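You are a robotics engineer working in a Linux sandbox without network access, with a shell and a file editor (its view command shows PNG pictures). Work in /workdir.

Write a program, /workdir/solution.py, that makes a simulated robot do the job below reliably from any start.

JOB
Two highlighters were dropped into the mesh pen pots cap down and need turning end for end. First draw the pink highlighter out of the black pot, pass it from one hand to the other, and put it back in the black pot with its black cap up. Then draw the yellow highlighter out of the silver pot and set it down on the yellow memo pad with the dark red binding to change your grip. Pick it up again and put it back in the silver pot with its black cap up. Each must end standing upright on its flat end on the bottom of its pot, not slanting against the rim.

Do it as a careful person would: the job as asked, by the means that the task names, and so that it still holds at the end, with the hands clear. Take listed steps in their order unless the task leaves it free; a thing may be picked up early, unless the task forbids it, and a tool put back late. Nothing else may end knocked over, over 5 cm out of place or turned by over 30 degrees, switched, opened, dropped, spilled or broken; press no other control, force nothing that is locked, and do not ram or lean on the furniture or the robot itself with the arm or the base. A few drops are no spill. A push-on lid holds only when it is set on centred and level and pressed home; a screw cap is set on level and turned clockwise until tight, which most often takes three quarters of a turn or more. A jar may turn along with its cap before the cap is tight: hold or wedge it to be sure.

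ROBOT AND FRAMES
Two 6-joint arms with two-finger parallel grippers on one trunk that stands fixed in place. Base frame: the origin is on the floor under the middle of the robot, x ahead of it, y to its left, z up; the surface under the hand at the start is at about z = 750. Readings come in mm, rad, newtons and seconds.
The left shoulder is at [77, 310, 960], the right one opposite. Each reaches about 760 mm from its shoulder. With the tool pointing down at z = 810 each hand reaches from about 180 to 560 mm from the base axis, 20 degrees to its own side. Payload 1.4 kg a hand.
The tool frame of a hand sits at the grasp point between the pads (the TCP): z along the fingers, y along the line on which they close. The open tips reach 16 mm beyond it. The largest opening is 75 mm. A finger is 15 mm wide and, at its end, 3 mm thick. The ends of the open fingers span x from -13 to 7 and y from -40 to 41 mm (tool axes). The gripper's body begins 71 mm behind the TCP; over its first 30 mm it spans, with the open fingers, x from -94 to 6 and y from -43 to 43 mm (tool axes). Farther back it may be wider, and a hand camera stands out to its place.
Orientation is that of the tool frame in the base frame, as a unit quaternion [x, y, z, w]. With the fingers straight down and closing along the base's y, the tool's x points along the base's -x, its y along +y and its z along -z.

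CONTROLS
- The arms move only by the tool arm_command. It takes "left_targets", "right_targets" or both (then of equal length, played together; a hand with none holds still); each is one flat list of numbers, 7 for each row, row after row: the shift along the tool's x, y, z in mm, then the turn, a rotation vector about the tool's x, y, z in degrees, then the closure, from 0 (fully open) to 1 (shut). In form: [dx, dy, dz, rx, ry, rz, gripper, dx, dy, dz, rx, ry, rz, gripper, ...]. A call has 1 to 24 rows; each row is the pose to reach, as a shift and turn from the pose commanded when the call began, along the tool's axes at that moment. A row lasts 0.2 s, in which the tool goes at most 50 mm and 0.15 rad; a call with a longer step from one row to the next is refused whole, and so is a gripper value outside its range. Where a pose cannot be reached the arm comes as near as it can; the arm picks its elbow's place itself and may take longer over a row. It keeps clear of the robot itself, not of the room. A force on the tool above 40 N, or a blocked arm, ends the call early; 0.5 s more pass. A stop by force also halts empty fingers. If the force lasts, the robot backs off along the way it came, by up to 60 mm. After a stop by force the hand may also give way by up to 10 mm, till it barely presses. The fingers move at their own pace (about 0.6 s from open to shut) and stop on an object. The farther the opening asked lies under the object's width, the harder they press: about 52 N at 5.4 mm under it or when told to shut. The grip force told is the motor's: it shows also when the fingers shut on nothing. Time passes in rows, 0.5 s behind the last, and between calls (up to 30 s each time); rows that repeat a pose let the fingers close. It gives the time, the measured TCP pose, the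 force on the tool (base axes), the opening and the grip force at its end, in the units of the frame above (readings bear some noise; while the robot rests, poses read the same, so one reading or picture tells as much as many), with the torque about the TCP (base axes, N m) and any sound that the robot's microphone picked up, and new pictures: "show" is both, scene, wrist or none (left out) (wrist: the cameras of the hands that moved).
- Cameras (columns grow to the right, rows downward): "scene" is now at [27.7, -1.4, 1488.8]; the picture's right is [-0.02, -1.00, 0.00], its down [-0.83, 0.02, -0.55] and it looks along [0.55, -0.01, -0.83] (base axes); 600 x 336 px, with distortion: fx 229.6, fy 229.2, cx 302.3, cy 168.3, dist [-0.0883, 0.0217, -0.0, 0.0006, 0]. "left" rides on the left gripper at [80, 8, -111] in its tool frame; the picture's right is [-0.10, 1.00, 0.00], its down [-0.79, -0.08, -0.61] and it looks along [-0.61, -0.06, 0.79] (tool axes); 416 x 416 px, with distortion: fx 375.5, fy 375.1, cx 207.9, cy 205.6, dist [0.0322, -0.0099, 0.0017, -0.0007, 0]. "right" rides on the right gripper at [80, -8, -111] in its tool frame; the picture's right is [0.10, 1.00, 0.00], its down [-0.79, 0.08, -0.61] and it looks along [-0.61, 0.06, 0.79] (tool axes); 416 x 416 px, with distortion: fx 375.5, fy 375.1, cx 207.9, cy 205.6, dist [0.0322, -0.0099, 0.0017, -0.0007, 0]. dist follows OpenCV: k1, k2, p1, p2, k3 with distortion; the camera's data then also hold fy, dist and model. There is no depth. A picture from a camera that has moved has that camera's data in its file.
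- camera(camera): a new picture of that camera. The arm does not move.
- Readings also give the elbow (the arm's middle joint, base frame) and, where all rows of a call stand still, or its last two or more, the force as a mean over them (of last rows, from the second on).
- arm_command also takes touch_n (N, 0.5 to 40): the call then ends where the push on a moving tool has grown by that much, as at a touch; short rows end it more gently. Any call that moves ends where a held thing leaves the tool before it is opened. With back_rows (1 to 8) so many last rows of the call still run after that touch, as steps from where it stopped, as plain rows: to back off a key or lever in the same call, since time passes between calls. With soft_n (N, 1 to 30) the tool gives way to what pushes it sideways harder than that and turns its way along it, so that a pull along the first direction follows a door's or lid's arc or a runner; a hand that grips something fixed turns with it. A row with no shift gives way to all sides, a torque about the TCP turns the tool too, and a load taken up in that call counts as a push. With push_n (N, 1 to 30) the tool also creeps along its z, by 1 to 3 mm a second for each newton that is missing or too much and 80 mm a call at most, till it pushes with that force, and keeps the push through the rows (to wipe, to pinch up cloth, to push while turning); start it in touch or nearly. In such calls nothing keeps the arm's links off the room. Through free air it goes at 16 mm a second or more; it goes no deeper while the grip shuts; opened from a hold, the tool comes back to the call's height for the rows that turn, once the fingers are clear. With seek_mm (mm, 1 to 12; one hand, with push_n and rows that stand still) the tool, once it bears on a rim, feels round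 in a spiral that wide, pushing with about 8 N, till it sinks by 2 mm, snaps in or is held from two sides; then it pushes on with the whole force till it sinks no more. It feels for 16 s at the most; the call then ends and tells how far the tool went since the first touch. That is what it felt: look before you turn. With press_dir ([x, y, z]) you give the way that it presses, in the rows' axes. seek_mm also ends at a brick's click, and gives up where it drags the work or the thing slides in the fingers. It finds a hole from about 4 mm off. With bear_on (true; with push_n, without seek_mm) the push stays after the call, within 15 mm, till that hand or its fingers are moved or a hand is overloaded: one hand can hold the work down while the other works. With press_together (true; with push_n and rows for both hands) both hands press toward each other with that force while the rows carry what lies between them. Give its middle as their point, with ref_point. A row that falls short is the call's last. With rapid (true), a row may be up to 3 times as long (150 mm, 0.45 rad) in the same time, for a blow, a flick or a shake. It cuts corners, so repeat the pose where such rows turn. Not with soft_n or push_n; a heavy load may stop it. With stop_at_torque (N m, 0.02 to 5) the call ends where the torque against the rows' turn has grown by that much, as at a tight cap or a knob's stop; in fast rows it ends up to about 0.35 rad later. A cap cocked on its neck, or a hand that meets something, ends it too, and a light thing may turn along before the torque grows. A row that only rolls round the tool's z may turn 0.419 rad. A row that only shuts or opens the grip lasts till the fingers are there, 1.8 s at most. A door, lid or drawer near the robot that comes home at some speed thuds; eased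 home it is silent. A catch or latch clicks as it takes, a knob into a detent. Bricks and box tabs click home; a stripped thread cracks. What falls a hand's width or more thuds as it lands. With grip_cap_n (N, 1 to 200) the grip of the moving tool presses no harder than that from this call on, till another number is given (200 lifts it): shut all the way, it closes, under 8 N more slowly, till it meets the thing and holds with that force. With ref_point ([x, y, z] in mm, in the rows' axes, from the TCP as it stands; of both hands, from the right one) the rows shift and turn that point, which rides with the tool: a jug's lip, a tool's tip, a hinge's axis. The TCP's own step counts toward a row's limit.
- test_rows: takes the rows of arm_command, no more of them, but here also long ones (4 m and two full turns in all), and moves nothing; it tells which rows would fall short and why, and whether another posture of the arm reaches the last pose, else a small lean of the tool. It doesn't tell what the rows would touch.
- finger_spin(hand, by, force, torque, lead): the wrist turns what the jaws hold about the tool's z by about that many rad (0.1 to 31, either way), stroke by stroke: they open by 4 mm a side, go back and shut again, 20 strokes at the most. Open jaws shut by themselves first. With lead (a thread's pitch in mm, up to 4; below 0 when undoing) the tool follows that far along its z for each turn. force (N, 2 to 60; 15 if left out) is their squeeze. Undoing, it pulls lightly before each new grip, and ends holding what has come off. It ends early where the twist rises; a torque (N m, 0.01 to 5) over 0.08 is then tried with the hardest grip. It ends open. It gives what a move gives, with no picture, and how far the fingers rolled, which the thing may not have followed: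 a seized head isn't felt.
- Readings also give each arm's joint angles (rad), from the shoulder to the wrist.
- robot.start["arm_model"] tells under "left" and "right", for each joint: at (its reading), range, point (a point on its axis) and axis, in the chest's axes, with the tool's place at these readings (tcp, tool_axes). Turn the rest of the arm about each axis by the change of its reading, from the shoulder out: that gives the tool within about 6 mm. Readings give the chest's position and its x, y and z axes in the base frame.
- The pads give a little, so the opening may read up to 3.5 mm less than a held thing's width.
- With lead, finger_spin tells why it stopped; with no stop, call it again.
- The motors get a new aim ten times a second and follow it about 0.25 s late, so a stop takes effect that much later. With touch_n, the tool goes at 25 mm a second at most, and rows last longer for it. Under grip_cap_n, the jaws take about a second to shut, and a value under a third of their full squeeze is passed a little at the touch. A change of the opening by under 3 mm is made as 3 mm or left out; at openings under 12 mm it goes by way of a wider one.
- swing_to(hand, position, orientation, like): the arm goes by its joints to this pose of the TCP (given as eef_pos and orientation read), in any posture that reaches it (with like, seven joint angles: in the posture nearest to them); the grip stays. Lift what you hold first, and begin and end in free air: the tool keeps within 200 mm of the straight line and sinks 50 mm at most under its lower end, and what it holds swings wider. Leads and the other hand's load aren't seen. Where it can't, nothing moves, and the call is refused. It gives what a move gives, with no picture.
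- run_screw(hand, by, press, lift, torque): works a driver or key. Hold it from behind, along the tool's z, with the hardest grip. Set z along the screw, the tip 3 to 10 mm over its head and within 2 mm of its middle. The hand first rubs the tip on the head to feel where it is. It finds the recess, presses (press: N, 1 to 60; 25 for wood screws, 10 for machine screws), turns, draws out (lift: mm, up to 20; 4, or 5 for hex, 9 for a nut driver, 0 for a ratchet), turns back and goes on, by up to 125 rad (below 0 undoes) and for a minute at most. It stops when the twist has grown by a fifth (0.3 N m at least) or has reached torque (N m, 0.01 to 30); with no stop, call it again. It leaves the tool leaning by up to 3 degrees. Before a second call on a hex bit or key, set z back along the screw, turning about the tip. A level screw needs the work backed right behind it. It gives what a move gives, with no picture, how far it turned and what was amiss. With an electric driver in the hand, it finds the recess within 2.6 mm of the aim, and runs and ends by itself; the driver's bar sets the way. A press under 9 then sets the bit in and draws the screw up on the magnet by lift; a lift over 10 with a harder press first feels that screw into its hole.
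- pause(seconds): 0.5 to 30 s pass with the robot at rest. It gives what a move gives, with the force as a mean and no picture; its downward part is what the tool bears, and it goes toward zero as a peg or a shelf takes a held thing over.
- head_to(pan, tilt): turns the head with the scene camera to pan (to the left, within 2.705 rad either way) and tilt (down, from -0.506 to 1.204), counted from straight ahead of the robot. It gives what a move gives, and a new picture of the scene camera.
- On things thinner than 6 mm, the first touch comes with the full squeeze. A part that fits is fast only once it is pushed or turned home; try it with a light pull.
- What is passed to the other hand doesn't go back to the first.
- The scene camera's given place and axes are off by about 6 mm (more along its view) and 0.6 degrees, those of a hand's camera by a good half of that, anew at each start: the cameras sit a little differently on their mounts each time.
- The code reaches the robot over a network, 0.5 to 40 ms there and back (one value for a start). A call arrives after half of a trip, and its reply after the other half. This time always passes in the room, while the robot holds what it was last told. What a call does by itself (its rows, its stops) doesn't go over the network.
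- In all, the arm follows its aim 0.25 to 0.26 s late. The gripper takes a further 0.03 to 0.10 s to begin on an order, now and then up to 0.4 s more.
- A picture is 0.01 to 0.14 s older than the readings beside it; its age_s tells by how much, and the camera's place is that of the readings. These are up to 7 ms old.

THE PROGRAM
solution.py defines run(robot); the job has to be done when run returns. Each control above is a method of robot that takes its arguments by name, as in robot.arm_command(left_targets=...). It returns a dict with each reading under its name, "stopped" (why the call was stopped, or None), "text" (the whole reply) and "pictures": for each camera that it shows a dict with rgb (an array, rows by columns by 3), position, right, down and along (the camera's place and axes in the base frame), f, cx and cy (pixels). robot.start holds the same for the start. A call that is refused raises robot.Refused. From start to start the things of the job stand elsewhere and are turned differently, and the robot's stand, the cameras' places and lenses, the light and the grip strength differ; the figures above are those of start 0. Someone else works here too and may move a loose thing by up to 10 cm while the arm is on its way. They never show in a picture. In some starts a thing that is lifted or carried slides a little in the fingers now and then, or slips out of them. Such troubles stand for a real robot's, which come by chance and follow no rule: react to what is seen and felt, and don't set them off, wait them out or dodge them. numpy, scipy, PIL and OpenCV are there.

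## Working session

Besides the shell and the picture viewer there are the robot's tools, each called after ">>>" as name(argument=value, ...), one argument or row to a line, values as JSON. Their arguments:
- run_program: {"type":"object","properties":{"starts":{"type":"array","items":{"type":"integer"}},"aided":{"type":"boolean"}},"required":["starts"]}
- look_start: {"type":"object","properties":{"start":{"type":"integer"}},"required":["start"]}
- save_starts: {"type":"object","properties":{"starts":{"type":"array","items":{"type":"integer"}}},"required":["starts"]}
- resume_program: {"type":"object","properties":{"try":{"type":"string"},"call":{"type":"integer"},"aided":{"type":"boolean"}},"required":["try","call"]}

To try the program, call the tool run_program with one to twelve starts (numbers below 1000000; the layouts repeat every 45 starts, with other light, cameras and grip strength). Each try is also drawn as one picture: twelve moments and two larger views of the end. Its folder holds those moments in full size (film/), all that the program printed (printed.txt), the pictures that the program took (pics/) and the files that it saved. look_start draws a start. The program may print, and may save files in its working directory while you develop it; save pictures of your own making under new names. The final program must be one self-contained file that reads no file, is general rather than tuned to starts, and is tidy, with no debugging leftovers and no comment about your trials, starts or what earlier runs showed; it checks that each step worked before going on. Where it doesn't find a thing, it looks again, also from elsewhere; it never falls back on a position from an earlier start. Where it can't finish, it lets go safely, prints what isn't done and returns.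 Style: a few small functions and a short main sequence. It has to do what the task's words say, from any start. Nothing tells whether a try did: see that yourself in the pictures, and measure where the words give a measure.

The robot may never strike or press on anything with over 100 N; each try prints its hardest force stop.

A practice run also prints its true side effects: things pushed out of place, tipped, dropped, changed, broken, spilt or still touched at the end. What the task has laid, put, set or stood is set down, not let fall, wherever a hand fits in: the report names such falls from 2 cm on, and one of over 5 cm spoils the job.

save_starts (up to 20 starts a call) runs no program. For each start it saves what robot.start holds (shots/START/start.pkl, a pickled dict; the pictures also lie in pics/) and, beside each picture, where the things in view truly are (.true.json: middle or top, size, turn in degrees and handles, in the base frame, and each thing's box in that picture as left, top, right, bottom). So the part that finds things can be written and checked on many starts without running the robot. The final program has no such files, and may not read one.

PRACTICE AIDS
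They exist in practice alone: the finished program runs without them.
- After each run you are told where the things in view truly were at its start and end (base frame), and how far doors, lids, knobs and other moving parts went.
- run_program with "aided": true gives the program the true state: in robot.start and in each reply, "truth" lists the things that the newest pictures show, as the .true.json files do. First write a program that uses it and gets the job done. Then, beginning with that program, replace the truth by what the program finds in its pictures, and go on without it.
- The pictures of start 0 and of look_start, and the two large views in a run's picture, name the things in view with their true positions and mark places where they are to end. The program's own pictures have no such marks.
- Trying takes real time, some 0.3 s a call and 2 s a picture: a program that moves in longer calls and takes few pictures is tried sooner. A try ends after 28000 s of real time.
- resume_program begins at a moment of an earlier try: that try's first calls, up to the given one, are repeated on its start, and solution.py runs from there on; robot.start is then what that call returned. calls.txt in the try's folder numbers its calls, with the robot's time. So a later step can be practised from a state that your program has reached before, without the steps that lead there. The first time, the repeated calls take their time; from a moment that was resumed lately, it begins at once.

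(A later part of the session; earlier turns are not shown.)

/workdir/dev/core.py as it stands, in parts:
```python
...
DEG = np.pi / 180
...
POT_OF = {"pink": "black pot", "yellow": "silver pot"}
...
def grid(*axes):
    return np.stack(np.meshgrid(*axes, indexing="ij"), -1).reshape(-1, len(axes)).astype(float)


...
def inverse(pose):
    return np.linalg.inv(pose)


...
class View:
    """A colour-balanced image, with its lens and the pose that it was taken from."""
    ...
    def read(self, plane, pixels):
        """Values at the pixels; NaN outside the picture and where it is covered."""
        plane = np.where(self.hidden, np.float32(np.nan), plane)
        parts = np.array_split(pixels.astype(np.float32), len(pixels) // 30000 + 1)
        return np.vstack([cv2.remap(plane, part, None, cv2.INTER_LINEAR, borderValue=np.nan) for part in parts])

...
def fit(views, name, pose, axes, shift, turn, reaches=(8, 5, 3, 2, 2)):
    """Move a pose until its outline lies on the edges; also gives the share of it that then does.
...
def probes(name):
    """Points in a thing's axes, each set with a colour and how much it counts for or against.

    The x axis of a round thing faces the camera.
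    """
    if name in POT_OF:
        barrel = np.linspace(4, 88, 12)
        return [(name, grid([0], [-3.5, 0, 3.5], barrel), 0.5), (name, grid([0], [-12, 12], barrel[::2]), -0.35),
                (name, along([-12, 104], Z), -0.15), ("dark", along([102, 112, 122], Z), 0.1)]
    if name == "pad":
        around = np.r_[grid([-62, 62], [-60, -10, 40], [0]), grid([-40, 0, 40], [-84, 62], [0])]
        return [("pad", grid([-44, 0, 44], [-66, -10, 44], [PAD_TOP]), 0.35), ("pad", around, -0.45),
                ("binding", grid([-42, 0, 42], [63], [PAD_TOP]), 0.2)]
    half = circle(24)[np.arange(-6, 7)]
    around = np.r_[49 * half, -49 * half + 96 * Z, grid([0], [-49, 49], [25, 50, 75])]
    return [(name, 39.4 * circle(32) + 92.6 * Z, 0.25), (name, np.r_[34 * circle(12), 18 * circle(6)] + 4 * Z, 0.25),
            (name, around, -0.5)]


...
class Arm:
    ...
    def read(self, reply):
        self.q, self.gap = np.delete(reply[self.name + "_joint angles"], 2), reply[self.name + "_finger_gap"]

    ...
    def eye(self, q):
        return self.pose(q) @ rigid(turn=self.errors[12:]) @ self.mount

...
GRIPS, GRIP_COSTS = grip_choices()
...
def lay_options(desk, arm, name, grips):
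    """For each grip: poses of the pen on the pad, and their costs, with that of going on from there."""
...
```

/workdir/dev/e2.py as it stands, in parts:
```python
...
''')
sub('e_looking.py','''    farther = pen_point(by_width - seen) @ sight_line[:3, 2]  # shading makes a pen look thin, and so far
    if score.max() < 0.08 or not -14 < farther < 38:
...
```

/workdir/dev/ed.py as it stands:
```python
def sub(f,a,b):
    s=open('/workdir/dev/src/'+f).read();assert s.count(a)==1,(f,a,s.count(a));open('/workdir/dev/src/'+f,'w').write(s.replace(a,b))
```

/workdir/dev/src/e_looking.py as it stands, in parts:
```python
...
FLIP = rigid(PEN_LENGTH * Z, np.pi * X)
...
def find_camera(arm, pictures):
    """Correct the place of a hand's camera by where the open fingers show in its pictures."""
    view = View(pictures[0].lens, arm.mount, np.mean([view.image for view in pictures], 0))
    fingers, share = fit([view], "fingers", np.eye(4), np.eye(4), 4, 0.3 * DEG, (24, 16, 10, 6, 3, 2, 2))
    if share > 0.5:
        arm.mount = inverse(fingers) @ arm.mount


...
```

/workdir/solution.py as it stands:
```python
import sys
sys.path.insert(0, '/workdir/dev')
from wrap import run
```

```bash
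cd /workdir; sed -n 420,880p dev/core.py
```

```text
    def offsets(self, q):
        return self.errors[:6] + along(self.errors[6] * np.sin(q[..., 1:4].sum(-1)), np.eye(6)[3])

    def frames(self, q):
        return self.base() @ np.array(links(self.side, q + self.offsets(q)))

    def pose(self, q=None):
        return self.frames(self.q if q is None else q)[-1]

    def eye(self, q):
        return self.pose(q) @ rigid(turn=self.errors[12:]) @ self.mount

    def solve(self, tool):
        q = joints_for(self.side, inverse(self.base()) @ tool)
        return q - self.offsets(q - self.errors[:6])

    def parts(self, q, opening):
        """The arm as groups of spheres (centres, radii), the two fingers first."""
        shoulder, elbow, wrist, tool = self.frames(q)
        groups = [(tool, spheres) for spheres in (*fingers(opening), PALM, STALK)]
        groups += [(wrist, WRIST), (elbow, FOREARM), (shoulder, UPPER_ARM)]
        return [(apply(pose, spheres[:, :3]), spheres[:, 3]) for pose, spheres in groups]

    def spheres(self, q, opening, held=None):
        parts = self.parts(q, opening)
        if held is not None:
            parts.append((apply(self.pose(q) @ held, along(np.linspace(4, PEN_LENGTH - 4, 9), Z)), np.full(9, 9.0)))
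        return np.concatenate([centres for centres, _ in parts], -2), np.concatenate([radii for _, radii in parts])

    def self_room(self, q):
        """How far the hand stays from the chest and from its own shoulder and upper arm."""
        shoulder, _, _, tool = self.frames(q)
        hand = np.r_[PALM, STALK, [[0, 0, 0, 30], [-44, 0, -220, 48]]]
        centres = apply(tool, hand[:, :3])
        local = apply(inverse(shoulder), centres)
        from_arm = norm(local - along(local[..., 2].clip(-100, 264), Z)) - 70
        return (np.minimum(from_arm, norm((abs(centres[..., :2]) - [120, 170]).clip(0))) - hand[:, 3]).min(-1)

    def call(self, control, aims, **options):
        rows = between(links(self.side, self.aim)[-1], links(self.side, np.array(aims))[-1]) * MM_AND_DEGREES
        for before, turn in zip(rows[:, 3:], rows[1:, 3:]):
            turn -= 360 * unit(turn) * (turn @ before < -1e4)  # carry on past half a turn
        rows = np.c_[rows, np.full(len(rows), 1 - self.opening / WIDE)]
        try:
            return control(**{self.name + "_targets": rows.ravel().tolist()}, **options)
        except self.robot.Refused as why:
            raise Setback(f"the {self.name} arm refused a move: {why}") from why

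    def allows(self, path):
        return "fall short" not in self.call(self.robot.test_rows, path[::-2][::-1])["text"]

    def send(self, aims, show="none"):
        """One move of the arm; it raises a setback after a stop, a short row or a slip."""
        reply = self.call(self.robot.arm_command, aims, show=show)
        self.read(reply)
        self.aim = aims[-1]
        short = "out of reach" in reply["text"] or abs(self.aim - self.q).max() > 10 * DEG
        trouble = reply["stopped"] or short and "it fell short"
        if trouble:
            self.aim, self.trim = self.q, np.zeros(6)
        if self.held is not None and self.gap < PEN_RADIUS:
            self.held, trouble = None, "the pen slipped out"
        if trouble:
            raise Setback(f"{self.name} arm: {trouble}")
        return reply

    def follow(self, path, pace):
        """Go through finely spaced postures, leading the friction, by about pace mm a row."""
        aims = [self.aim]
        for q, step in zip(path, np.diff(np.vstack([self.q, path]), axis=0)):
            self.lead = np.clip(self.lead + 8 * step, -FRICTION, FRICTION)
            aims.append(q + self.lead + self.trim)
        tools = links(self.side, np.array(aims))[-1]
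        steps = between(tools[:-1], tools[1:])
        swings = abs(np.diff(aims, axis=0)).max(1)
        effort = np.max([norm(steps[:, :3]) / pace, norm(steps[:, 3:]) / 0.14, swings / 0.15], 0)
        effort = np.r_[0, np.cumsum(effort + 1e-6)]
        marks = np.r_[np.linspace(0, effort[-1], int(effort[-1]) + 2)[1:], effort[-1]]
        rows = np.stack([np.interp(marks, effort, joint) for joint in np.transpose(aims)], 1)
        for part in np.array_split(rows, len(rows) // 22 + 1):
            self.send(part)

    def glide(self, tool, pace=20, tolerance=3.0):
        """Go straight to a pose, then make up for what the soft joints leave undone."""
        start = self.pose()
        steps = np.linspace(0, between(start, tool), 30)[1:]
        path = self.solve(start @ rigid(steps[:, :3], steps[:, 3:]))
        if slack(path[-1]).min() < -0.02 or abs(np.diff(path, axis=0)).max() > 0.1:
            raise Setback(f"the {self.name} hand cannot go straight there")
        self.follow(path, pace)
        for _ in range(6):
            miss = between(self.pose(), tool) * MM_AND_DEGREES
            if norm(miss) < tolerance:
                break
            jacobian = (between(self.pose(), self.pose(self.q + np.diag(LIGHT) / 1e3)) * MM_AND_DEGREES).T * 1e3
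            step = np.linalg.pinv(jacobian, 1e-6) @ miss
            if norm(miss - jacobian @ step) > 0.85 * tolerance:
                step = 0.7 * (path[-1] - self.q)
                self.trim = self.trim + 0.8 * step
            before, self.lead = self.lead, np.clip(self.lead + 3 * step, -FRICTION, FRICTION)
            self.send(self.aim + along([0.5, 1, 1], 0.8 * step + self.lead - before))

    def withdraw(self):
        if self.retreat is not None:
            tool, self.retreat = self.retreat, None
            self.glide(tool, tolerance=10)

    def grip(self, opening):
        self.opening = opening
        self.send([self.aim] * 2)

    def let_go(self, *openings):
        """Open by these stages, and back off along the fingers."""
        self.held, self.claims, self.retreat = None, [], self.pose() @ rigid(-STANDOFF * Z)
        for opening in openings:
            self.grip(opening)
        self.withdraw()


# ---------------------------------------------------------------- the desk, and ways across it

FAR = 5000
# Boxes (low corner, high corner) that the arms stay out of: the desk's sides and back, the trunk.
KEEP_OUT = np.array([[[-FAR, 400, 0], [FAR, FAR, 930]], [[-FAR, 540, 0], [FAR, FAR, FAR]],
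                     [[250, -FAR, 0], [FAR, -470, 1100]], [[720, -FAR, 0], [FAR, FAR, 1000]],
                     [[-FAR, -170, 0], [70, 170, FAR]]])
RANDOM = np.random.default_rng(0)


def distance_to(name, pose, points):
    local = (points - pose[:3, 3]) @ pose[:3, :3]
    if name == "pad":
        return norm((abs(local) - [*PAD_HALF, PAD_TOP]).clip(0))
    radius, half = (PEN_RADIUS, PEN_LENGTH / 2) if name in POT_OF else (POT_RADIUS, POT_RIM / 2)
    return np.hypot((norm(local[..., :2]) - radius).clip(0), (abs(local[..., 2] - half) - half).clip(0))


def distance_to_spheres(centres, radii, points):
    parts = np.array_split(points.reshape(-1, 3), points.size // 30000 + 1)
    return np.concatenate([(cdist(part, centres) - radii).min(1) for part in parts]).reshape(points.shape[:-1])


def cheapest(cost, what):
    """The index of the lowest cost."""
    if not np.isfinite(cost).any():
        raise Setback(f"there is no way to {what}")
    return np.unravel_index(np.argmin(cost), np.shape(cost))


class Desk:
    """The two arms, and what is known of the things before them."""

    def __init__(self, robot):
        self.robot, self.camera = robot, Camera()
        self.arms = left, right = Arm(robot, "left", 1), Arm(robot, "right", -1)
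        left.other, right.other = right, left
        self.calibrated = False  # until then, the arms stay high above the desk
        self.things = {}  # poses of the pad, the pots and the pens that no hand holds
        self.sightings = []  # (name, arm, its joints, the thing's pose in its camera's axes)
        self.homes = {}  # where a pot belongs that has been carried nearer
        self.takers = {}  # the arm that a pen has been passed to
        self.just_laid = False  # whether a pen has just been laid down
        self.laid = False  # whether the yellow pen has rested on the pad

    def distances(self, points, other):
        """From the points to the desk, the zones, each thing and, if one is given, the other arm."""
        yield points[..., 2] - (TABLE if self.calibrated else TABLE + 125)
        for low, high in KEEP_OUT:
            yield norm(np.maximum(low - points, points - high).clip(0))
        for name, pose in self.things.items():
            yield distance_to(name, pose, points)
        for q in [other.q] + other.claims if other else []:
            yield distance_to_spheres(*other.spheres(q, other.gap, other.held), points) - 15

    def room(self, arm, q, opening, held=None, other=None):
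        """For the robot itself and for each obstacle: how far the arm stays from it."""
        centres, radii = arm.spheres(q, opening, held)
        return np.array([arm.self_room(q)] + [(gap - radii).min(-1) for gap in self.distances(centres, other)])

    def rate(self, arm, tools, opening=AJAR, margin=0, other=None):
        """The cost of tool poses: it rises near joint limits and obstacles, and is infinite beyond."""
        q, cost = arm.solve(tools), np.full(tools.shape[:-2], np.inf)
        within = slack(q).min(-1) > 0.06
        if within.any():
            room = self.room(arm, q[within], opening, None, other) - margin
            strain = np.exp(-slack(q[within]) / 0.2).sum(-1) + np.exp(-room.clip(0) / 5).sum(0)
            strain += sum(6 * np.exp(-(norm(q[within] - posture) / 0.2) ** 2) for posture in arm.shunned)
            cost[within] = np.where(room.min(0) > 0, strain, np.inf)
        return cost

    def rate_visits(self, arm, tools, lift, opening=AJAR):
        """The cost of reaching tool poses along the fingers, and of lifting from there."""
        cost = np.zeros(tools.shape[:-2])
        for stops in (tools, tools @ rigid(-20 * Z), tools @ rigid(-STANDOFF * Z), rigid(lift) @ tools):
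            possible = np.isfinite(cost)
            cost[possible] += self.rate(arm, stops[possible], opening)
        return cost

    def routes(self, arm, goal):
        """Clear ways to a posture: first the direct one, then wider and wider detours."""
        def room(q):
            return self.room(arm, q, max(arm.opening, arm.gap), arm.held, arm.other)

        ends = room(np.array([arm.q, goal]))
        for count, spread in [(1, 0)] + [(40, spread) for spread in np.geomspace(0.12, 0.9, 12)]:
            corners = np.tile(np.linspace(arm.q, goal, 4), (count, 1, 1))
            corners[:, 1:3] += spread * (RANDOM.normal(size=(count, 1, 6)) + 0.5 * RANDOM.normal(size=(count, 2, 6)))
            corners[:, 1:3] = corners[:, 1:3].clip(LOW + 0.03, HIGH - 0.03)
            paths = np.concatenate([np.linspace(corners[:, k], corners[:, k + 1], 12, axis=1) for k in range(3)], 1)
            tips = arm.pose(paths)[..., :3, 3]
            gone = np.cumsum(norm(np.diff(tips, axis=1, prepend=tips[:, :1])), 1)
            need = np.minimum(ends[:, :1, None] - 2 + 0.15 * gone, ends[:, 1:, None] - 2 + 0.15 * (gone[:, -1:] - gone))
            clear = (room(paths) > need.clip(None, 25)).all((0, 2))
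            if clear.any():
                yield paths[clear][norm(np.diff(paths[clear], axis=1)).sum(1).argmin()]

    def travel(self, arm, tool):
        goal = arm.solve(tool)
        path = next(filter(arm.allows, self.routes(arm, goal)), None)
        if path is None:
            arm.shunned.append(goal)
            raise Setback(f"the {arm.name} arm finds no clear way")
        arm.trim = np.zeros(6)
        arm.follow(path, 45)

    def park(self, arm):
        tool = frame([320, 380 * arm.side, 1040], np.array([0.3, 0, -1]), -X)
        if abs(arm.solve(tool) - arm.q).max() > 0.15:
            self.travel(arm, tool)

    def calibrate(self):
        """Find the arms' errors with which everything sighted stands level on the desk, and still."""
        names, arms, q, seen = (np.array(column) for column in zip(*self.sightings))
        pairs = [pair for name in set(names) for pair in zip(*[np.flatnonzero(names == name)[k:] for k in (0, 1)])]
        before, after = np.array(pairs, int).reshape(-1, 2).T
        pad = names == "pad"

        def sighted(errors):
            for arm, own in zip(self.arms, errors.reshape(2, -1)):
                arm.errors = own
            return np.where((arms == self.arms[0])[:, None, None], *[arm.eye(q) for arm in self.arms]) @ seen

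        def misfit(errors):
            poses = sighted(errors)
            moved = poses[after] - poses[before]
            tilt = poses[:, :2, 2] / np.where(pad, 0.25 * DEG, 0.6 * DEG)[:, None]
            turned = moved[pad[after], :2, 0] / (0.25 * DEG)
            return np.r_[tilt.ravel(), poses[:, 2, 3] - TABLE, moved[:, :2, 3].ravel(), turned.ravel()]

        errors = np.concatenate([arm.errors for arm in self.arms])
        for outlier in (8, 4, 2):
            errors = minimise(misfit, errors, np.tile(ERRORS, 2), outlier)
        for name, pose in zip(names, sighted(errors)):
            self.things[name] = frame([*pose[:2, 3], TABLE], Z, pose[:3, 0])


# ---------------------------------------------------------------- looking

DESK = grid(np.arange(170, 740, 5), np.arange(-440, 440, 5), [TABLE])
FLIP = rigid(PEN_LENGTH * Z, np.pi * X)
CLOSE_UP = (18, 12, 8, 5, 3, 2, 2)  # how many pixels to search for edges, step by step, in near views
BOX = grid([-1, 1], [-1, 1], [0, 1])
EXTENT = {"pad": BOX * [*PAD_HALF, PAD_TOP], **{pot: BOX * [36, 36, POT_RIM] for pot in POT_OF.values()},
          **{pen: BOX * [22, 22, PEN_LENGTH] for pen in POT_OF}}


def hide_arm(view, arm, within, margin):
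    for centres, radii in arm.parts(arm.q, arm.gap):
        near = norm(centres - view.pose[:3, 3]) < within
        view.hide(centres[near], radii[near] + margin)


def snapshot(arm, target):
    """A view by a hand's camera, less what the arms cover of things as near as the target."""
    picture = arm.send([arm.aim], "wrist")["pictures"][arm.name]
    view = arm.camera.view(picture, arm.eye(arm.q))
    for centres, radii in arm.parts(arm.q, max(arm.gap, 2 * PEN_RADIUS + 2))[:3]:
        view.hide(centres, radii)
    hide_arm(view, arm.other, norm(target - view.pose[:3, 3]), 2)
    return view


def look_at(desk, arm, points, nearest=200, shun=lambda toward, q: 0):
    """Move a hand's camera to where it sees the points past its fingers, and take a view."""
    count, target = 4000, points.mean(0)
    rise, bearing = RANDOM.uniform(0.4, 1.4, count), RANDOM.uniform(0, 2 * np.pi, count)
    toward = np.c_[np.cos(rise) * np.cos(bearing), np.cos(rise) * np.sin(bearing), np.sin(rise)]
    distance = nearest + RANDOM.exponential(100, count)
    eyes = frame(target + along(distance, toward), -toward, RANDOM.normal(size=(count, 3)))
    eyes = eyes @ rigid(turn=along(RANDOM.uniform(-0.3, -0.05, count), X))
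    local = apply(inverse(eyes), points)
    across, down = abs(local[..., 0] / local[..., 2]), local[..., 1] / local[..., 2]
    framed = (across < 0.48) & (down > -0.48) & ((down < -0.13) | (across < 0.22) & (down < 0.3))
    rays = np.linspace(target + 80 * toward, eyes[:, :3, 3], 8)
    blocked = np.min(list(desk.distances(rays, arm.other))[1:], (0, 1)) < 12
    tools = eyes @ inverse(arm.mount)
    q = arm.solve(tools)
    arm.opening = WIDE
    cost = desk.rate(arm, tools, WIDE, 30, arm.other) + 8 * (1 - framed.mean(1)) + 6 * blocked
    cost += distance / 120 + 6 * (0.7 - toward[:, 2]).clip(0) + 0.3 * norm(q - arm.q) + shun(toward, q)
    desk.travel(arm, tools[cheapest(cost, "get a view")])
    return snapshot(arm, target)


def potted(desk, name, pen):
    return distance_to(POT_OF[name], desk.things[POT_OF[name]], pen_point(pen)) == 0


def lying(desk, middles, axes):
    """Poses of a pen that lies on the pad, on the desk, or from the desk up over the pad's edge."""
    middles, axes, half = middles * [1, 1, 0] + TABLE * Z, unit(axes * [1, 1, 0]), PEN_LENGTH / 2
    rise = slope = 0
    for edge in sorted(half * np.linspace(-1, 1, 33), key=abs, reverse=True):
        borne = distance_to("pad", desk.things["pad"], middles + edge * axes) == 0
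        rise = np.where(borne, PAD_TOP * half / (half + abs(edge)), rise)
        slope = np.where(borne, PAD_TOP * np.sign(edge) / (half + abs(edge)), slope)
    axes = unit(axes + along(slope, Z))
    return frame(middles + along(PEN_RADIUS + rise, Z) - half * axes, axes, Z)


def at_rest(desk, name, pen):
    """A measured pose, set down on what the pen evidently rests on."""
    flat, axis = lying(desk, pen_point(pen), pen[:3, 2]), pen[:3, 2]
    if norm(axis - flat[:3, 2]) < 2 * DEG and abs(pen_point(flat - pen)[2]) < 4:
        return flat
    lowest = pen_point(pen)[2] - PEN_LENGTH / 2 * abs(axis[2]) - 0.8 * PEN_RADIUS * norm(axis[:2])
    lift = TABLE + POT_FLOOR - lowest if potted(desk, name, pen) else 0
    return frame(pen[:3, 3] + np.clip(lift, -6, 6) * Z, axis, Z + X / 1e3)


def places(desk, name, view, near=DESK):
    """Poses in which a thing may rest: on these points of the desk or, for a pen, in its pot."""
    if name == "pad":
        middles = showing(view, name, near + PAD_TOP * Z, 38) - PAD_TOP * Z
        return (rigid(middles)[:, None] @ spins(36)).reshape(-1, 4, 4)
    if name not in POT_OF:
        return rigid(near)
    axes = circle(48)
    middles = showing(view, name, near + 12 * Z)[:, None] + (PEN_LENGTH - PEN_BARREL) / 2 * axes
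    feet = grid(*[np.linspace(-27, 27, 9)] * 2, [POT_FLOOR + 2])
    feet = feet[norm(feet[:, :2]) < 29][:, None]
    leaning, upright = frame(feet, 28.5 * axes + POT_RIM * Z - feet), rigid(feet - 2 * Z)
    potted = desk.things[POT_OF[name]] @ np.concatenate([leaning, upright], 1).reshape(-1, 4, 4)
    return np.r_[potted, potted @ FLIP, lying(desk, middles, axes).reshape(-1, 4, 4)]


def matches(views, name, poses, least):
    """The poses that fit the colours in the views well enough: the best first, and no two alike."""
    score = scores(views, name, poses) if len(poses) else np.zeros(1)
    ends = apply(poses, along([0, PEN_LENGTH], Z))
    while score.max() > least:
        best = score.argmax()
        yield poses[best]
        score[norm(ends - ends[best]).max(1) < 12] = 0


def best_match(views, name, poses, least):
    return next(matches(views, name, poses, least), None)


def around(point, radius):
    return DESK[norm((DESK - point)[:, :2]) < radius]


def sight(desk, arm, view, name):
    """Measure the pad or a pot in a hand's view, and calibrate the arms anew with it."""
    pose = best_match([view], name, places(desk, name, view, around(desk.things[name][:3, 3], 140)), 0.3)
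    if pose is None:
        return False
    tilt = 0.15 * DEG if desk.calibrated and name != "pad" else 4 * DEG
    pose, share = fit([view], name, pose, pose, 15, tilt, (14, 10, 7, 5, 3, 2, 2))
    if share < 0.4:
        return False
    desk.sightings.append((name, arm, arm.q, inverse(view.pose) @ pose))
    desk.calibrate()
    view.pose = arm.eye(arm.q)
    return True


def inspect(desk, arm, name):
    """Measure the pad or a pot from a posture unlike those before."""
    before = [q for _, looker, q, _ in desk.sightings if looker is arm] or [arm.q + 9]
    view = look_at(desk, arm, apply(desk.things[name], EXTENT[name]), 280,
                   lambda toward, q: 6 * np.exp(-cdist(q, before).min(1)))
    return sight(desk, arm, view, name)


def inspect_pen(desk, arm, name):
    """Measure a pen that rests somewhere, and what it rests on, from two sides."""
    def shun(toward, q):
        axis = pen[:3, 2]
        earlier = [unit(np.cross(view.pose[:3, 3] - pen_point(pen), axis)) for view in views]
        sameness = sum((unit(np.cross(toward, axis)) @ side) ** 2 for side in earlier)
        return 6 * np.clip(sameness, 0.4, 1) + 3 * (toward @ axis) ** 2

    views, pot = [], POT_OF[name]
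    for _ in range(2):
        pen = desk.things[name]
        inside = potted(desk, name, pen)
        points = np.r_[apply(pen, EXTENT[name]), apply(desk.things[pot], EXTENT[pot])[:8 * inside]]
        views.insert(0, look_at(desk, arm, points, 220, shun))
        if inside and not sight(desk, arm, views[0], pot):
            return False
        starts = islice(matches(views, name, places(desk, name, views[0], around(pen_point(pen), 160)), 0.25), 6)
        fits = [fit(views, name, start, rigid(pen_point(start)), (4, 4, 0.5), 4 * DEG) for start in starts]
        if not fits:
            return False
        desk.things[name] = pen = max(fits, key=lambda result: result[1])[0]
    pen, share = fit(views, name, at_rest(desk, name, pen), rigid(pen_point(pen)), (3, 3, 0.5), 4 * DEG)
    desk.things[name] = at_rest(desk, name, pen)
    return share > 0.4


def head_view(desk, pan, tilt):
    for arm in desk.arms:
        desk.park(arm)
    picture = desk.robot.head_to(pan=pan, tilt=tilt)["pictures"]["scene"]
    view = desk.camera.view(picture, camera_pose(picture))
    for arm in desk.arms:
        hide_arm(view, arm, FAR, 12)
    return view


def wide_views(desk):
    """Views of the whole desk: by the head, then by the hands that are free."""
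    for pan, tilt in ((0.1, 1.0), (0.5, 0.85), (-0.3, 1.15)):
        yield head_view(desk, pan, tilt)
    for spot in grid([330, 540], [-220, 20, 260], [TABLE]):
        yield look_at(desk, free_arm(desk, spot), spot + BOX * [110, 110, 0], 330)


def free_arm(desk, point):
    """The nearer of the empty hands, with the other one out of its way."""
    arm = min(desk.arms, key=lambda arm: (arm.held is not None, -arm.side * point[1]))
    desk.park(arm.other)
    return arm


def locate(desk, name):
    """Measure a thing where it was last, or else search the desk for it."""
    def confirmed():
        arm = free_arm(desk, desk.things[name][:3, 3])
        return inspect_pen(desk, arm, name) if name in POT_OF else inspect(desk, arm, name)

    if name in desk.things and confirmed():
        return
    for view in wide_views(desk):
        if name in POT_OF:
            guess(desk, view, POT_OF[name])
        if guess(desk, view, name) and confirmed():
            return
    raise Setback(f"no sign of: {name}")


def guess(desk, view, name):
    pose = best_match([view], name, places(desk, name, view), 0.25 if name in POT_OF else 0.5)
    if pose is not None and (name not in desk.things or name in POT_OF or norm((desk.things[name] - pose)[:3, 3]) > 30):
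        desk.things[name] = pose
    return pose is not None
```

```bash
cd /workdir; sed -n 880,1330p dev/core.py
```

```text
def watch_resting(view, name, pen, pinch):
    """Correct the pose of a resting pen, across the line of sight of the hand that reaches for it."""
    sight_line = frame(pinch, pinch - view.pose[:3, 3], pen[:3, 2])
    lengthwise, sideways, away = sight_line[:3, :3].T
    shifts = np.linspace(-10, 10, 21)
    poses = rigid(along(shifts, sideways)) @ pen
    score = scores([view], name, poses) - 0.005 * abs(shifts)
    seen, share = fit([view], name, poses[score.argmax()], sight_line, (3, 2, 0.3), 0.3 * DEG, CLOSE_UP)
    by_width, _ = fit([view], name, seen, sight_line, (3, 2, 40), 0.3 * DEG, CLOSE_UP[1:])
    if score.max() < 0.08 or pen_point(seen - by_width) @ away > 22:
        raise Setback(f"the {name} pen is not where it was")
    slide = pen_point(seen - pen) @ lengthwise  # trusted little, as a rim can hide the pen's end
    return rigid((slide.clip(-1.3, 1.3) - slide) * lengthwise) @ seen if share > 0.08 else pen


def watch_held(holder, name, lookers):
    """The pose of a held pen, as the first of these hands sees it."""
    views = [snapshot(arm, pen_point(holder.pose() @ holder.held)) for arm in lookers]
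    centred = frame(holder.held[:3, 3] * [1, 0, 1], holder.held[:3, 2] * [1, 0, 1], holder.held[:3, 0])
    pen, grip = holder.pose() @ centred, holder.pose() @ rigid(8 * Z)
    changes = grid(np.linspace(-50, 50, 41) * DEG, np.linspace(-24, 24, 17), [-3, 0, 3])
    swivel, slide, offset = changes.T
    poses = grip @ rigid(along(offset, Y), along(swivel, Y)) @ inverse(grip) @ pen @ rigid(along(slide, Z))
    slid = poses[np.argmax(scores(views, name, poses) - abs(changes) @ [0.1, 0.002, 0.005])]
    fits = [fit(views, name, start, grip, (3, 1, 3), np.array([0.5, 3, 0.5]) * DEG, CLOSE_UP) for start in (pen, slid)]
    pen, share = fits[int(fits[1][1] > fits[0][1] + 0.06)]
    if share < 0.12:
        raise Setback(f"the {name} pen does not show in the hand")
    held = inverse(holder.pose()) @ pen
    holder.held = frame(held[:3, 3], held[:3, 2], np.cross(Y, held[:3, 2]))
    return pen


def find_camera(arm, pictures):
    """Correct the place of a hand's camera by where the open fingers show in its pictures."""
    view = View(pictures[0].lens, arm.mount, np.mean([view.image for view in pictures], 0))
    fingers, share = fit([view], "fingers", np.eye(4), np.eye(4), 4, 0.3 * DEG, (24, 16, 10, 6, 3, 2, 2))
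    if share > 0.5:
        arm.mount = inverse(fingers) @ arm.mount


def survey(desk):
    """Find everything roughly, then calibrate each arm by looking at it from several postures."""
    for view in wide_views(desk):
        if all([name in desk.things or guess(desk, view, name) for name in ("pad", *POT_OF.values())]):
            break
    else:
        raise Setback("the pad and the pots were not all found")
    for name in POT_OF:
        desk.things[name] = desk.things[POT_OF[name]] @ rigid(POT_FLOOR * Z)
        guess(desk, view, name)
    for arm in desk.arms:
        taken = sum(looker is arm for _, looker, _, _ in desk.sightings)
        for name in ("pad", "pad", "silver pot", "pad", "black pot", "pad")[min(taken, 5):]:
            desk.park(arm.other)
            if not (inspect(desk, arm, name) or inspect(desk, arm, name)):
                locate(desk, name)
        find_camera(arm, arm.camera.views)
        desk.calibrate()
    desk.calibrated = True
    return True

# ---------------------------------------------------------------- steps

def grip_choices():
    """Poses of a pen in the tool's axes, for grips at either end, and a cost for each."""
    grips, costs = [], []
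    for angle, depth in grid([-75, -60, -45, -20, 0, 20, 40, 60, 75, 90, 105], [4, 11]):
        free, pinch = np.sin(angle * DEG) * X + np.cos(angle * DEG) * Z, np.array([1, 0, depth])
        for origin, axis in ((pinch - 10 * free, free), (pinch + (PEN_LENGTH - 13) * free, -free)):
            grips.append(frame(origin, axis, np.cross(Y, axis)))
            costs.append(0.15 * (depth - 4) + 1.5 * (angle < -30))
    return np.array(grips), np.array(costs)


GRIPS, GRIP_COSTS = grip_choices()
RAISES = np.array([0, 1, 2, 4, 7, 11])  # how far short of its support a pen may have to be let go
STEADY_REACH = 710.0  # farther from its shoulder, a hand is too jerky to grip beside a rim
OVER_PAD, OVER_POT = 70 * Z, 112 * Z  # from where a pen is lowered


def by_cap(grips):
    return norm(grips[..., :3, 3]) > PEN_LENGTH / 2


def way_out(pen):
    """The lift that takes a pen out of a pot without dragging on the wall or the rim."""
    return 115 * unit(Z + 0.7 * pen[2, 2] * pen[:3, 2])


def stand_options(desk, arm, name, grips):
    """For each grip: poses of the pen upright in its pot, free end down, and their costs."""
    middle = desk.homes.get(POT_OF[name], desk.things[POT_OF[name]])[:3, 3]
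    home = arm.way_home(middle)
    pens = rigid(middle + POT_FLOOR * Z + np.clip(norm(home) - STEADY_REACH, 0, 15) * unit(home)) @ spins(36)
    pens = np.where(by_cap(grips)[:, None, None, None], pens, pens @ FLIP)
    return pens, desk.rate_visits(arm, pens @ inverse(grips)[:, None], OVER_POT)


def stand_cost(desk, arm, name):
    return np.where(by_cap(GRIPS), stand_options(desk, arm, name, GRIPS)[1].min(1), np.inf)


def finish_cost(desk, arm, name):
    """For each grip by this arm: the cost of standing the pen, directly or by way of the other hand."""
    if name in desk.takers:
        return stand_cost(desk, arm, name) + (0 if arm is desk.takers[name] else np.inf)
    passing = (GRIP_COSTS + stand_cost(desk, arm.other, name)).min() + 10 * by_cap(GRIPS)
    return passing if name == "pink" else np.where(by_cap(GRIPS), stand_cost(desk, arm, name), passing + 12)


def lay_options(desk, arm, name, grips):
    """For each grip: poses of the pen on the pad, and their costs, with that of going on from there."""
    pad, spots, axes = desk.things["pad"], grid([-22, 0, 22], [-40, 0, 40], [0])[:, None], circle(24)
    pens = lying(desk, apply(pad, spots), axes @ pad[:3, :3].T).reshape(-1, 1, 4, 4) @ spins(2)
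    overhang = (abs(spots) + PEN_LENGTH / 2 * abs(axes) - [*PAD_HALF, 0]).clip(0).sum(-1)
    regrip = np.full(len(pens), 50 if name == "yellow" and not desk.laid else np.inf)
    for taker in desk.arms:
        for grip, cost in zip(GRIPS, GRIP_COSTS + finish_cost(desk, taker, name)):
            if np.isfinite(cost):
                regrip = np.minimum(regrip, cost + desk.rate_visits(taker, pens @ inverse(grip), 115 * Z).min(1))
    onward = regrip + (norm(spots) / 40 + overhang / 15).ravel()
    cost = desk.rate_visits(arm, pens @ inverse(grips)[:, None, None], OVER_PAD) + onward[:, None]
    return np.tile(pens.reshape(-1, 4, 4), (len(grips), 1, 1, 1)), cost.reshape(len(grips), -1)


def onward_cost(desk, arm, name, pen):
    """For each grip by this arm: the cost of all that follows the pick."""
    finish = finish_cost(desk, arm, name)
    if arm is not desk.takers.get(name, arm) or name == "pink" and potted(desk, name, pen) and name not in desk.takers:
        return finish
    lay = lay_options(desk, arm, name, GRIPS)[1].min(1)
    return lay if name == "yellow" and not desk.laid else np.minimum(finish, lay + 20)


def pick_risk(desk, arm, tools):
    """The cost of what makes a grip unsure: a slant, a poor view, a pot close by, a long reach."""
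    below_rim = (TABLE + POT_RIM + 10 - (tools @ arm.mount)[..., 2, 3]).clip(0)
    swept = np.vstack([finger for opening in (AJAR, 27, 14) for finger in fingers(opening)])
    room = np.min([distance_to(pot, desk.things[pot], apply(tools, swept[:, :3])) - swept[:, 3]
                   for pot in POT_OF.values()], (0, -1))
    reach = norm(arm.way_home(tools[..., :3, 3]))
    risk = 4 * abs(tools[..., 2, 1]) + below_rim / 50 + 20 * np.exp(-room / 2) + (reach - 600).clip(0) / 30
    return np.where((reach < STEADY_REACH) & (room > 1), risk, np.inf)


def plan_pick(desk, name):
    """Costs by arm, grip and turn about the pen, and the pen's poses for those turns."""
    pen = desk.things.pop(name)
    onward = [onward_cost(desk, arm, name, pen) + GRIP_COSTS for arm in desk.arms]
    desk.things[name], pens = pen, pen @ spins(36)
    tools = pens @ inverse(GRIPS)[:, None]
    return np.array([desk.rate_visits(arm, tools, way_out(pen)) + pick_risk(desk, arm, tools) + cost[:, None]
                     for arm, cost in zip(desk.arms, onward)]), pens


def carry_pot(desk, arm, name, goal):
    """Carry a pen's pot by its rim to another place."""
    pot, lift = POT_OF[name], rigid(14 * Z)
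    locate(desk, pot)
    start = desk.things.pop(pot)
    shift, radial = rigid(goal[:3, 3] - start[:3, 3]), np.tile(circle(24), (2, 1))
    tangent = np.cross(Z, radial) * np.repeat([1, -1], 24)[:, None]
    rim = frame(start[:3, 3] + POT_WALL * radial + (POT_RIM - 9) * Z, -Z, tangent)
    tools = rim @ rigid(turn=along(np.linspace(-30, 45, 6) * DEG, Y))[:, None] @ rigid(-8 * Z)
    cost = desk.rate_visits(arm, tools, 14 * Z, 26) + 0.2 * abs(np.arange(6) - 3)[:, None]
    desk.things.pop(name, None)
    cost += desk.rate_visits(arm, shift @ tools, 14 * Z, 26)
    desk.things[pot] = start
    tool = tools[cheapest(cost, f"carry the {pot}")]
    desk.park(arm.other)
    desk.travel(arm, tool @ rigid(-STANDOFF * Z))
    if not sight(desk, arm, snapshot(arm, start[:3, 3]), pot) or norm(desk.things[pot][:3, 3] - start[:3, 3]) > 6:
        raise Setback(f"the {pot} is not where it was")
    arm.opening, arm.retreat = 26, arm.pose()
    arm.glide(tool @ rigid(-25 * Z))
    arm.glide(tool, 10, 1.5)
    arm.grip(SHUT)
    for stop in (lift @ tool, lift @ shift @ tool, shift @ tool):
        arm.retreat = stop @ rigid(-STANDOFF * Z)
        arm.glide(stop, 8, 2)
    desk.things[pot] = goal
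    arm.let_go(26)
    locate(desk, pot)


def fetch_pot(desk, name):
    """Bring a pot nearer to the arm that cannot reach it."""
    pot = POT_OF[name]
    here = desk.things[pot]
    far = max(desk.arms, key=lambda arm: -arm.side * here[1, 3])
    reach = norm(far.way_home(np.r_[here[None, :3, 3], DESK]))
    way = np.linspace(here[:3, 3], DESK, 10)
    free = reach[1:] < min(reach[0], STEADY_REACH) - 110
    free &= distance_to("pad", desk.things["pad"], DESK) > POT_RADIUS + 6
    for other in set(POT_OF.values()) - {pot}:
        free &= distance_to(other, desk.things[other], way).min(0) > POT_RADIUS + 25
    goal = DESK[cheapest(np.where(free, norm(DESK - here[:3, 3]), np.inf), f"bring the {pot} nearer")]
    desk.homes.setdefault(pot, here)
    carry_pot(desk, far.other, name, rigid(goal))


def return_pot(desk, arm, name):
    pot = POT_OF[name]
    carry_pot(desk, arm, name, desk.homes[pot])
    if norm(desk.things[pot][:3, 3] - desk.homes[pot][:3, 3]) < 25:
        del desk.homes[pot]


def close_on(desk, arm, pen, grip, observe):
    """Reach for a pen along the fingers, correcting the way by what is seen, and grip it."""
    arm.opening = AJAR
    desk.travel(arm, pen @ inverse(grip) @ rigid(-STANDOFF * Z))
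    arm.retreat = arm.pose()
    arm.shunned.append(arm.q)  # until the grip has worked
    for distance, tolerance in ((30, 3), (0, 1.5), (0, 1.3)):
        seen = observe()
        pen = frame(seen[:3, 3], seen[:3, 2], pen[:3, 0])
        arm.glide(pen @ inverse(grip) @ rigid(-distance * Z), 12, tolerance)
    arm.grip(SHUT)
    if not 10 < arm.gap < 14.7:
        raise Setback(f"the {arm.name} hand did not close squarely on the pen")
    arm.shunned.pop()
    arm.held, arm.retreat = grip, None


def pick(desk, name):
    def observe():
        pinch = (pens[turn] @ inverse(GRIPS[grip]))[:3, 3]
        desk.things[name] = watch_resting(snapshot(arm, pinch), name, desk.things[name], pinch)
        return desk.things[name]

    cost, pens = plan_pick(desk, name)
    if np.isinf(cost).all() and name == "pink" and name not in desk.takers and potted(desk, name, pens[0]):
        return fetch_pot(desk, name)
    which, grip, turn = cheapest(cost, f"grip the {name} pen")
    arm = desk.arms[which]
    desk.park(arm.other)
    close_on(desk, arm, pens[turn], GRIPS[grip], observe)
    arm.retreat = rigid(way_out(desk.things.pop(name))) @ arm.pose()
    arm.withdraw()


def plan_handover(desk, giver, name):
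    """Where the giver holds the pen out, and the pen's pose and grip for the other hand."""
    taker = giver.other
    grip_cost = GRIP_COSTS + stand_cost(desk, taker, name).clip(None, 30)
    grip_cost[by_cap(GRIPS) == by_cap(giver.held)] = np.inf
    grips = np.argsort(grip_cost)[:3]
    middles = RANDOM.uniform([330, -100, 890], [480, 150, 990], (400, 3))
    pens = (frame(middles, RANDOM.normal(size=(400, 3))) @ rigid(-PEN_LENGTH / 2 * Z))[:, None] @ spins(12)
    offers, takes = pens @ inverse(giver.held), pens[:, None] @ inverse(GRIPS[grips])[:, None]
    give = desk.rate_visits(giver, offers, -30 * Z)
    take = desk.rate_visits(taker, takes, -30 * Z) + grip_cost[grips, None]
    total = give.min(1) + take.min((1, 2)) + middles[:, 2] / 200
    plans = []
    for k in np.argsort(total)[:min(40, np.isfinite(total).sum())]:
        offer, (grip, turn) = offers[k, give[k].argmin()], cheapest(take[k], "take the pen")
        (a, a_radii), (b, b_radii) = [arm.spheres(arm.solve(tool @ rigid(along([0, -STANDOFF], Z))), AJAR)
                                      for arm, tool in ((giver, offer), (taker, takes[k, grip, turn]))]
        apart = min((distance_to_spheres(centres, a_radii, b) - b_radii).min() for centres in a)
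        plans.append((total[k] + np.exp((50 - apart) / 10), offer, pens[k, turn], GRIPS[grips[grip]]))
    return plans[cheapest([plan[0] for plan in plans], "pass the pen")[0]][1:]


def hand_over(desk, giver, name):
    taker = giver.other
    offer, pen, grip = plan_handover(desk, giver, name)
    desk.park(taker)
    desk.travel(giver, offer)
    close_on(desk, taker, pen, grip, lambda: watch_held(giver, name, [taker, giver]))
    desk.takers[name] = taker
    giver.let_go(LOOSE, AJAR + 10)
    desk.park(giver)


def lower(desk, arm, name, pen):
    """Bring the held pen down from above into this pose, watching how it sits in the fingers."""
    def goal():
        tools = rigid(along(RAISES, Z)) @ pen @ inverse(arm.held)
        return tools[cheapest(desk.rate(arm, tools) + RAISES, f"set the {name} pen down")]

    watch_held(arm, name, [arm, arm.other])
    arm.retreat = rigid(OVER_POT) @ goal()
    arm.glide(arm.retreat, 20, 5)
    for _ in range(3):
        tool = goal()
        arm.glide(rigid(8 * Z) @ tool, 20, 2)
        watch_held(arm, name, [arm, arm.other])
        if norm(between(tool, goal())[3:]) < 2 * DEG:
            break
    arm.glide(goal(), 2, 1.3)


def lay(desk, arm, name, pen):
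    """Lay the held pen down in this pose."""
    tool = pen @ inverse(arm.held)
    desk.park(arm.other)
    desk.travel(arm, rigid(OVER_PAD) @ tool)
    arm.retreat = arm.pose()
    arm.glide(rigid(8 * Z) @ tool, 20, 2)
    arm.glide(tool, 2, 2)
    desk.things[name], desk.just_laid = pen, True
    arm.let_go(LOOSE, 24, AJAR)


def stand(desk, arm, name, pen):
    """Stand the held pen in its pot, while the other hand watches from the side."""
    pot, helper, tool = POT_OF[name], arm.other, pen @ inverse(arm.held)
    planned_for = desk.things[pot]
    desk.park(helper)
    desk.travel(arm, rigid(OVER_POT) @ tool)
    arm.claims = list(arm.solve(np.array([tool, tool @ rigid(-STANDOFF * Z)])))
    points = np.r_[apply(planned_for, EXTENT[pot]), apply(rigid(OVER_POT) @ pen, EXTENT[name] * [0.5, 0.5, 0.8])]
    view = look_at(desk, helper, points, 240, lambda toward, q: 5 * (1 - abs(toward @ tool[:3, 1])))
    if not sight(desk, helper, view, pot):
        helper.shunned.append(helper.q)
        locate(desk, pot)
        raise Setback(f"the {pot} was not in sight")
    shift = (desk.things[pot] - planned_for)[:3, 3]
    if norm(shift) > 15:
        raise Setback(f"the {pot} has been moved")
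    lower(desk, arm, name, rigid(shift) @ pen)
    desk.things[name] = arm.pose() @ arm.held
    arm.let_go(LOOSE, 24, AJAR + 15)


def put_aside(desk, arm, name):
    """Let go of a pen as low over a free part of the desk as the hand can bring it."""
    axes = unit(RANDOM.normal(size=(4000, 3)) * [1, 1, 0.4])
    feet = RANDOM.uniform([280, -220, TABLE], [500, 220, TABLE], axes.shape) + PEN_RADIUS * Z
    pens = frame(feet + along(PEN_LENGTH * (axes[:, 2] < 0), -axes), axes, RANDOM.normal(size=axes.shape))
    tools, middles = pens @ inverse(arm.held), pen_point(pens)
    crowding = sum((90 - distance_to(*thing, middles)).clip(0) for thing in desk.things.items())
    lay(desk, arm, name, pens[cheapest(desk.rate_visits(arm, tools, OVER_PAD) + middles[:, 2] + crowding, "let go")])


def may_stand(desk, name):
    return name in desk.takers if name == "pink" else desk.laid


def go_on(desk, arm, name):
    """Take the next step with a held pen: stand it, pass it, lay it down or else put it back."""
    pot, held = POT_OF[name], arm.held[None]
    if pot in desk.homes:
        return return_pot(desk, arm.other, name)
    (upright, standing), (flat, laying) = stand_options(desk, arm, name, held), lay_options(desk, arm, name, held)
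    can_stand = by_cap(arm.held) and np.isfinite(standing).any()
    passing = name == "pink" or desk.laid and not by_cap(arm.held)
    if may_stand(desk, name) and can_stand:
        stand(desk, arm, name, upright[0, standing.argmin()])
    elif passing and name not in desk.takers and np.isfinite(stand_cost(desk, arm.other, name)).any():
        hand_over(desk, arm, name)
    elif np.isfinite(laying).any():
        lay(desk, arm, name, flat[0, laying.argmin()])
    elif np.isfinite(standing).any():
        stand(desk, arm, name, upright[0, standing.argmin()])
    else:
        put_aside(desk, arm, name)


# ---------------------------------------------------------------- the job

def stands(desk, name):
    return desk.things[name][2, 2] > np.cos(4 * DEG) and potted(desk, name, desk.things[name])


def on_pad(desk, pen):
    middle = pen_point(inverse(desk.things["pad"]) @ pen)
    return bool(np.all(abs(middle - PAD_TOP * Z) < [*PAD_HALF - 10, 2 * PEN_RADIUS]))


def recover(desk):
    """Take the hands out of tight places."""
    for arm in desk.arms:
        arm.claims = []
        with suppress(Setback):
            if arm.retreat is not None and arm.held is None:
                arm.grip(max(arm.opening, 26))
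            arm.withdraw()


def persist(desk, rounds, step, *args):
    """Repeat a step, whatever setbacks it meets, until it says that its work is done; give the count."""
    for count in range(rounds):
        try:
            if step(desk, *args):
                return count
        except Setback as why:
            print(f"Setback: {why}")
            recover(desk)
    raise Setback("there were too many setbacks")


def advance(desk, name):
    """Take the next step with a pen; True once it is seen standing cap up in its pot."""
    for arm in desk.arms:
        if arm.held is not None:
            go_on(desk, arm, name)
            return False
    if desk.just_laid:
        locate(desk, "pad")
    locate(desk, name)
    if desk.just_laid and name == "yellow":
        desk.laid |= on_pad(desk, desk.things[name])
    desk.just_laid = False
    if may_stand(desk, name) and stands(desk, name):
        return True
    pick(desk, name)
    return False


def empty_hands(desk, name):
    for arm in desk.arms:
        if arm.held is not None:
            put_aside(desk, arm, name)
    return True


def turn_over(desk, name):
    """See a pen through its steps, and give their count. Whatever happens, the hands end empty."""
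    try:
        return persist(desk, 30, advance, name)
    finally:
        persist(desk, 5, empty_hands, name)


def run(robot):
    desk, undone = Desk(robot), set(POT_OF)
    try:
        persist(desk, 5, survey)
        # Work on one pen can upset the other, so the job ends only on a pen that needs nothing more.
        for name in list(POT_OF) * 3:
            undone.add(name)
            steps = turn_over(desk, name)
            undone.remove(name)
            if steps == 0:
                break
        print("Both highlighters stand cap up in their pots.")
    except Setback as why:
        print(f"Stopped, as {why}. Not turned over: the {' and the '.join(sorted(undone))} highlighter.")
    for arm in desk.arms:
        with suppress(Setback):
            desk.park(arm)
```

```bash
cd /workdir/dev; cat build.sh; python - <<'E'
from ed import sub
sub('e_looking.py', """    potted = desk.things[POT_OF[name]] @ np.concatenate([leaning, upright], 1).reshape(-1, 4, 4)
    return np.r_[potted, potted @ FLIP,""", """    in_pot = desk.things[POT_OF[name]] @ np.concatenate([leaning, upright], 1).reshape(-1, 4, 4)
    return np.r_[in_pot, in_pot @ FLIP,""")
sub('e_looking.py', '''def find_camera(arm, pictures):
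    """Correct the place of a hand's camera by where the open fingers show in its pictures."""
    view = View(pictures[0].lens, arm.mount, np.mean([view.image for view in pictures], 0))
    fingers, share = fit([view], "fingers", np.eye(4), np.eye(4), 4, 0.3 * DEG, (24, 16, 10, 6, 3, 2, 2))
    if share > 0.5:
        arm.mount = inverse(fingers) @ arm.mount
''', '''def find_camera(arm):
    """Correct the place of a hand's camera by where the open fingers show in its views."""
    views = arm.camera.views
    blend = View(views[0].lens, arm.mount, np.mean([view.image for view in views], 0))
    tool, share = fit([blend], "fingers", np.eye(4), np.eye(4), 4, 0.3 * DEG, (24, 16, 10, 6, 3, 2, 2))
    if share > 0.5:
        arm.mount = inverse(tool) @ arm.mount
''')
sub('e_looking.py', "find_camera(arm, arm.camera.views)", "find_camera(arm)")
E
grep -n "find_camera" *.py src/*.py; for f in src/*.py; do echo $f; head -c 120 $f | head -3; tail -c 60 $f | cat -A | tail -3; done; which pyflakes pycodestyle flake8
```

```text
cat /workdir/dev/src/*.py > /workdir/dev/core.py
core.py:914:def find_camera(arm, pictures):
core.py:938:        find_camera(arm, arm.camera.views)
src/e_looking.py:240:def find_camera(arm):
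src/e_looking.py:265:        find_camera(arm)
src/a_geometry.py
"""Turn two highlighters end for end in their pen pots.

The hand cameras first calibrate both arms on the pad and the p    return x$
$
$
src/b_vision.py

# ---------------------------------------------------------------- vision

ess.max(), 0)]$
    return points[::len(points) // 400 + 1]$
$
src/c_arms.py

# ---------------------------------------------------------------- arms

            self.grip(opening)$
        self.withdraw()$
$
src/d_desk.py

# ---------------------------------------------------------------- the desk, and ways across it

hings[name] = frame([*pose[:2, 3], TABLE], Z, pose[:3, 0])$
$
src/e_looking.py

# ---------------------------------------------------------------- looking

desk.calibrate()$
    desk.calibrated = True$
    return True$
src/f_steps.py

# ---------------------------------------------------------------- steps

ing.argmin()])$
    else:$
        put_aside(desk, arm, name)$
src/g_main.py


# ---------------------------------------------------------------- the job
$
        with suppress(Setback):$
            desk.park(arm)$which: no pyflakes in (/usr/local/sbin:/usr/local/bin:/usr/sbin:/usr/bin:/sbin:/bin)
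which: no pycodestyle in (/usr/local/sbin:/usr/local/bin:/usr/sbin:/usr/bin:/sbin:/bin)
which: no flake8 in (/usr/local/sbin:/usr/local/bin:/usr/sbin:/usr/bin:/sbin:/bin)
```

```bash
cd /workdir/dev; python - <<'E'
import glob
fs = sorted(glob.glob('src/*.py'))
for i,f in enumerate(fs):
    s = open(f).read().strip('\n')
    open(f,'w').write(('' if i==0 else '\n\n') + s + '\n')
E
sh build.sh; python - <<'E'
import ast, re
src = open('/workdir/dev/core.py').read()
t = ast.parse(src)
names = {}
for n in ast.walk(t):
    if isinstance(n,(ast.FunctionDef,ast.ClassDef)): names[n.name]=n.lineno
for n in t.body:
    if isinstance(n, ast.Assign):
        for x in ast.walk(n.targets[0]):
            if isinstance(x, ast.Name): names[x.id]=n.lineno
for k,l in names.items():
    if len(re.findall(r'\b'+k+r'\b', src))<2: print('unused',k,l)
# shadowing
top = {n.name for n in t.body if isinstance(n,(ast.FunctionDef,ast.ClassDef))}
for f in ast.walk(t):
    if isinstance(f, ast.FunctionDef):
        for x in ast.walk(f):
            if isinstance(x, ast.Name) and isinstance(x.ctx, ast.Store) and x.id in top: print('shadow', f.name, x.id)
            if isinstance(x, ast.arg) and x.arg in top: print('shadow arg', f.name, x.arg)
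print(max(map(len, src.splitlines())), len(src.splitlines()), '\n\n\n\n' in src)
E
```

```text
unused run 1309
shadow probes around
shadow probes around
shadow onward_cost lay
120 1325 False
```

```bash
cd /workdir/dev; python - <<'E'
from ed import sub
sub('b_vision.py', """        around = np.r_[grid([-62, 62]""", """        beside = np.r_[grid([-62, 62]""")
sub('b_vision.py', """("pad", around, -0.45)""", """("pad", beside, -0.45)""")
sub('b_vision.py', """    around = np.r_[49 * half""", """    beside = np.r_[49 * half""")
sub('b_vision.py', """(name, around, -0.5)""", """(name, beside, -0.5)""")
sub('f_steps.py', """    lay = lay_options(desk, arm, name, GRIPS)[1].min(1)
    return lay if name == "yellow" and not desk.laid else np.minimum(finish, lay + 20)""", """    laying = lay_options(desk, arm, name, GRIPS)[1].min(1)
    return laying if name == "yellow" and not desk.laid else np.minimum(finish, laying + 20)""")
E
sh build.sh; grep -n "around" core.py; cp core.py ../solution.py; cd ..; python -c "import solution"; rm -rf __pycache__; md5sum solution.py
```

```text
93:    """Gauss-Newton with a Cauchy loss, and a Gaussian prior around zero."""
330:    """The points that show this colour around them, 400 at most."""
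779:def around(point, radius):
785:    pose = best_match([view], name, places(desk, name, view, around(desk.things[name][:3, 3], 140)), 0.3)
822:        starts = islice(matches(views, name, places(desk, name, views[0], around(pen_point(pen), 160)), 0.25), 6)
ab26b6a5ba9209f475a71a362c782478  solution.py
```

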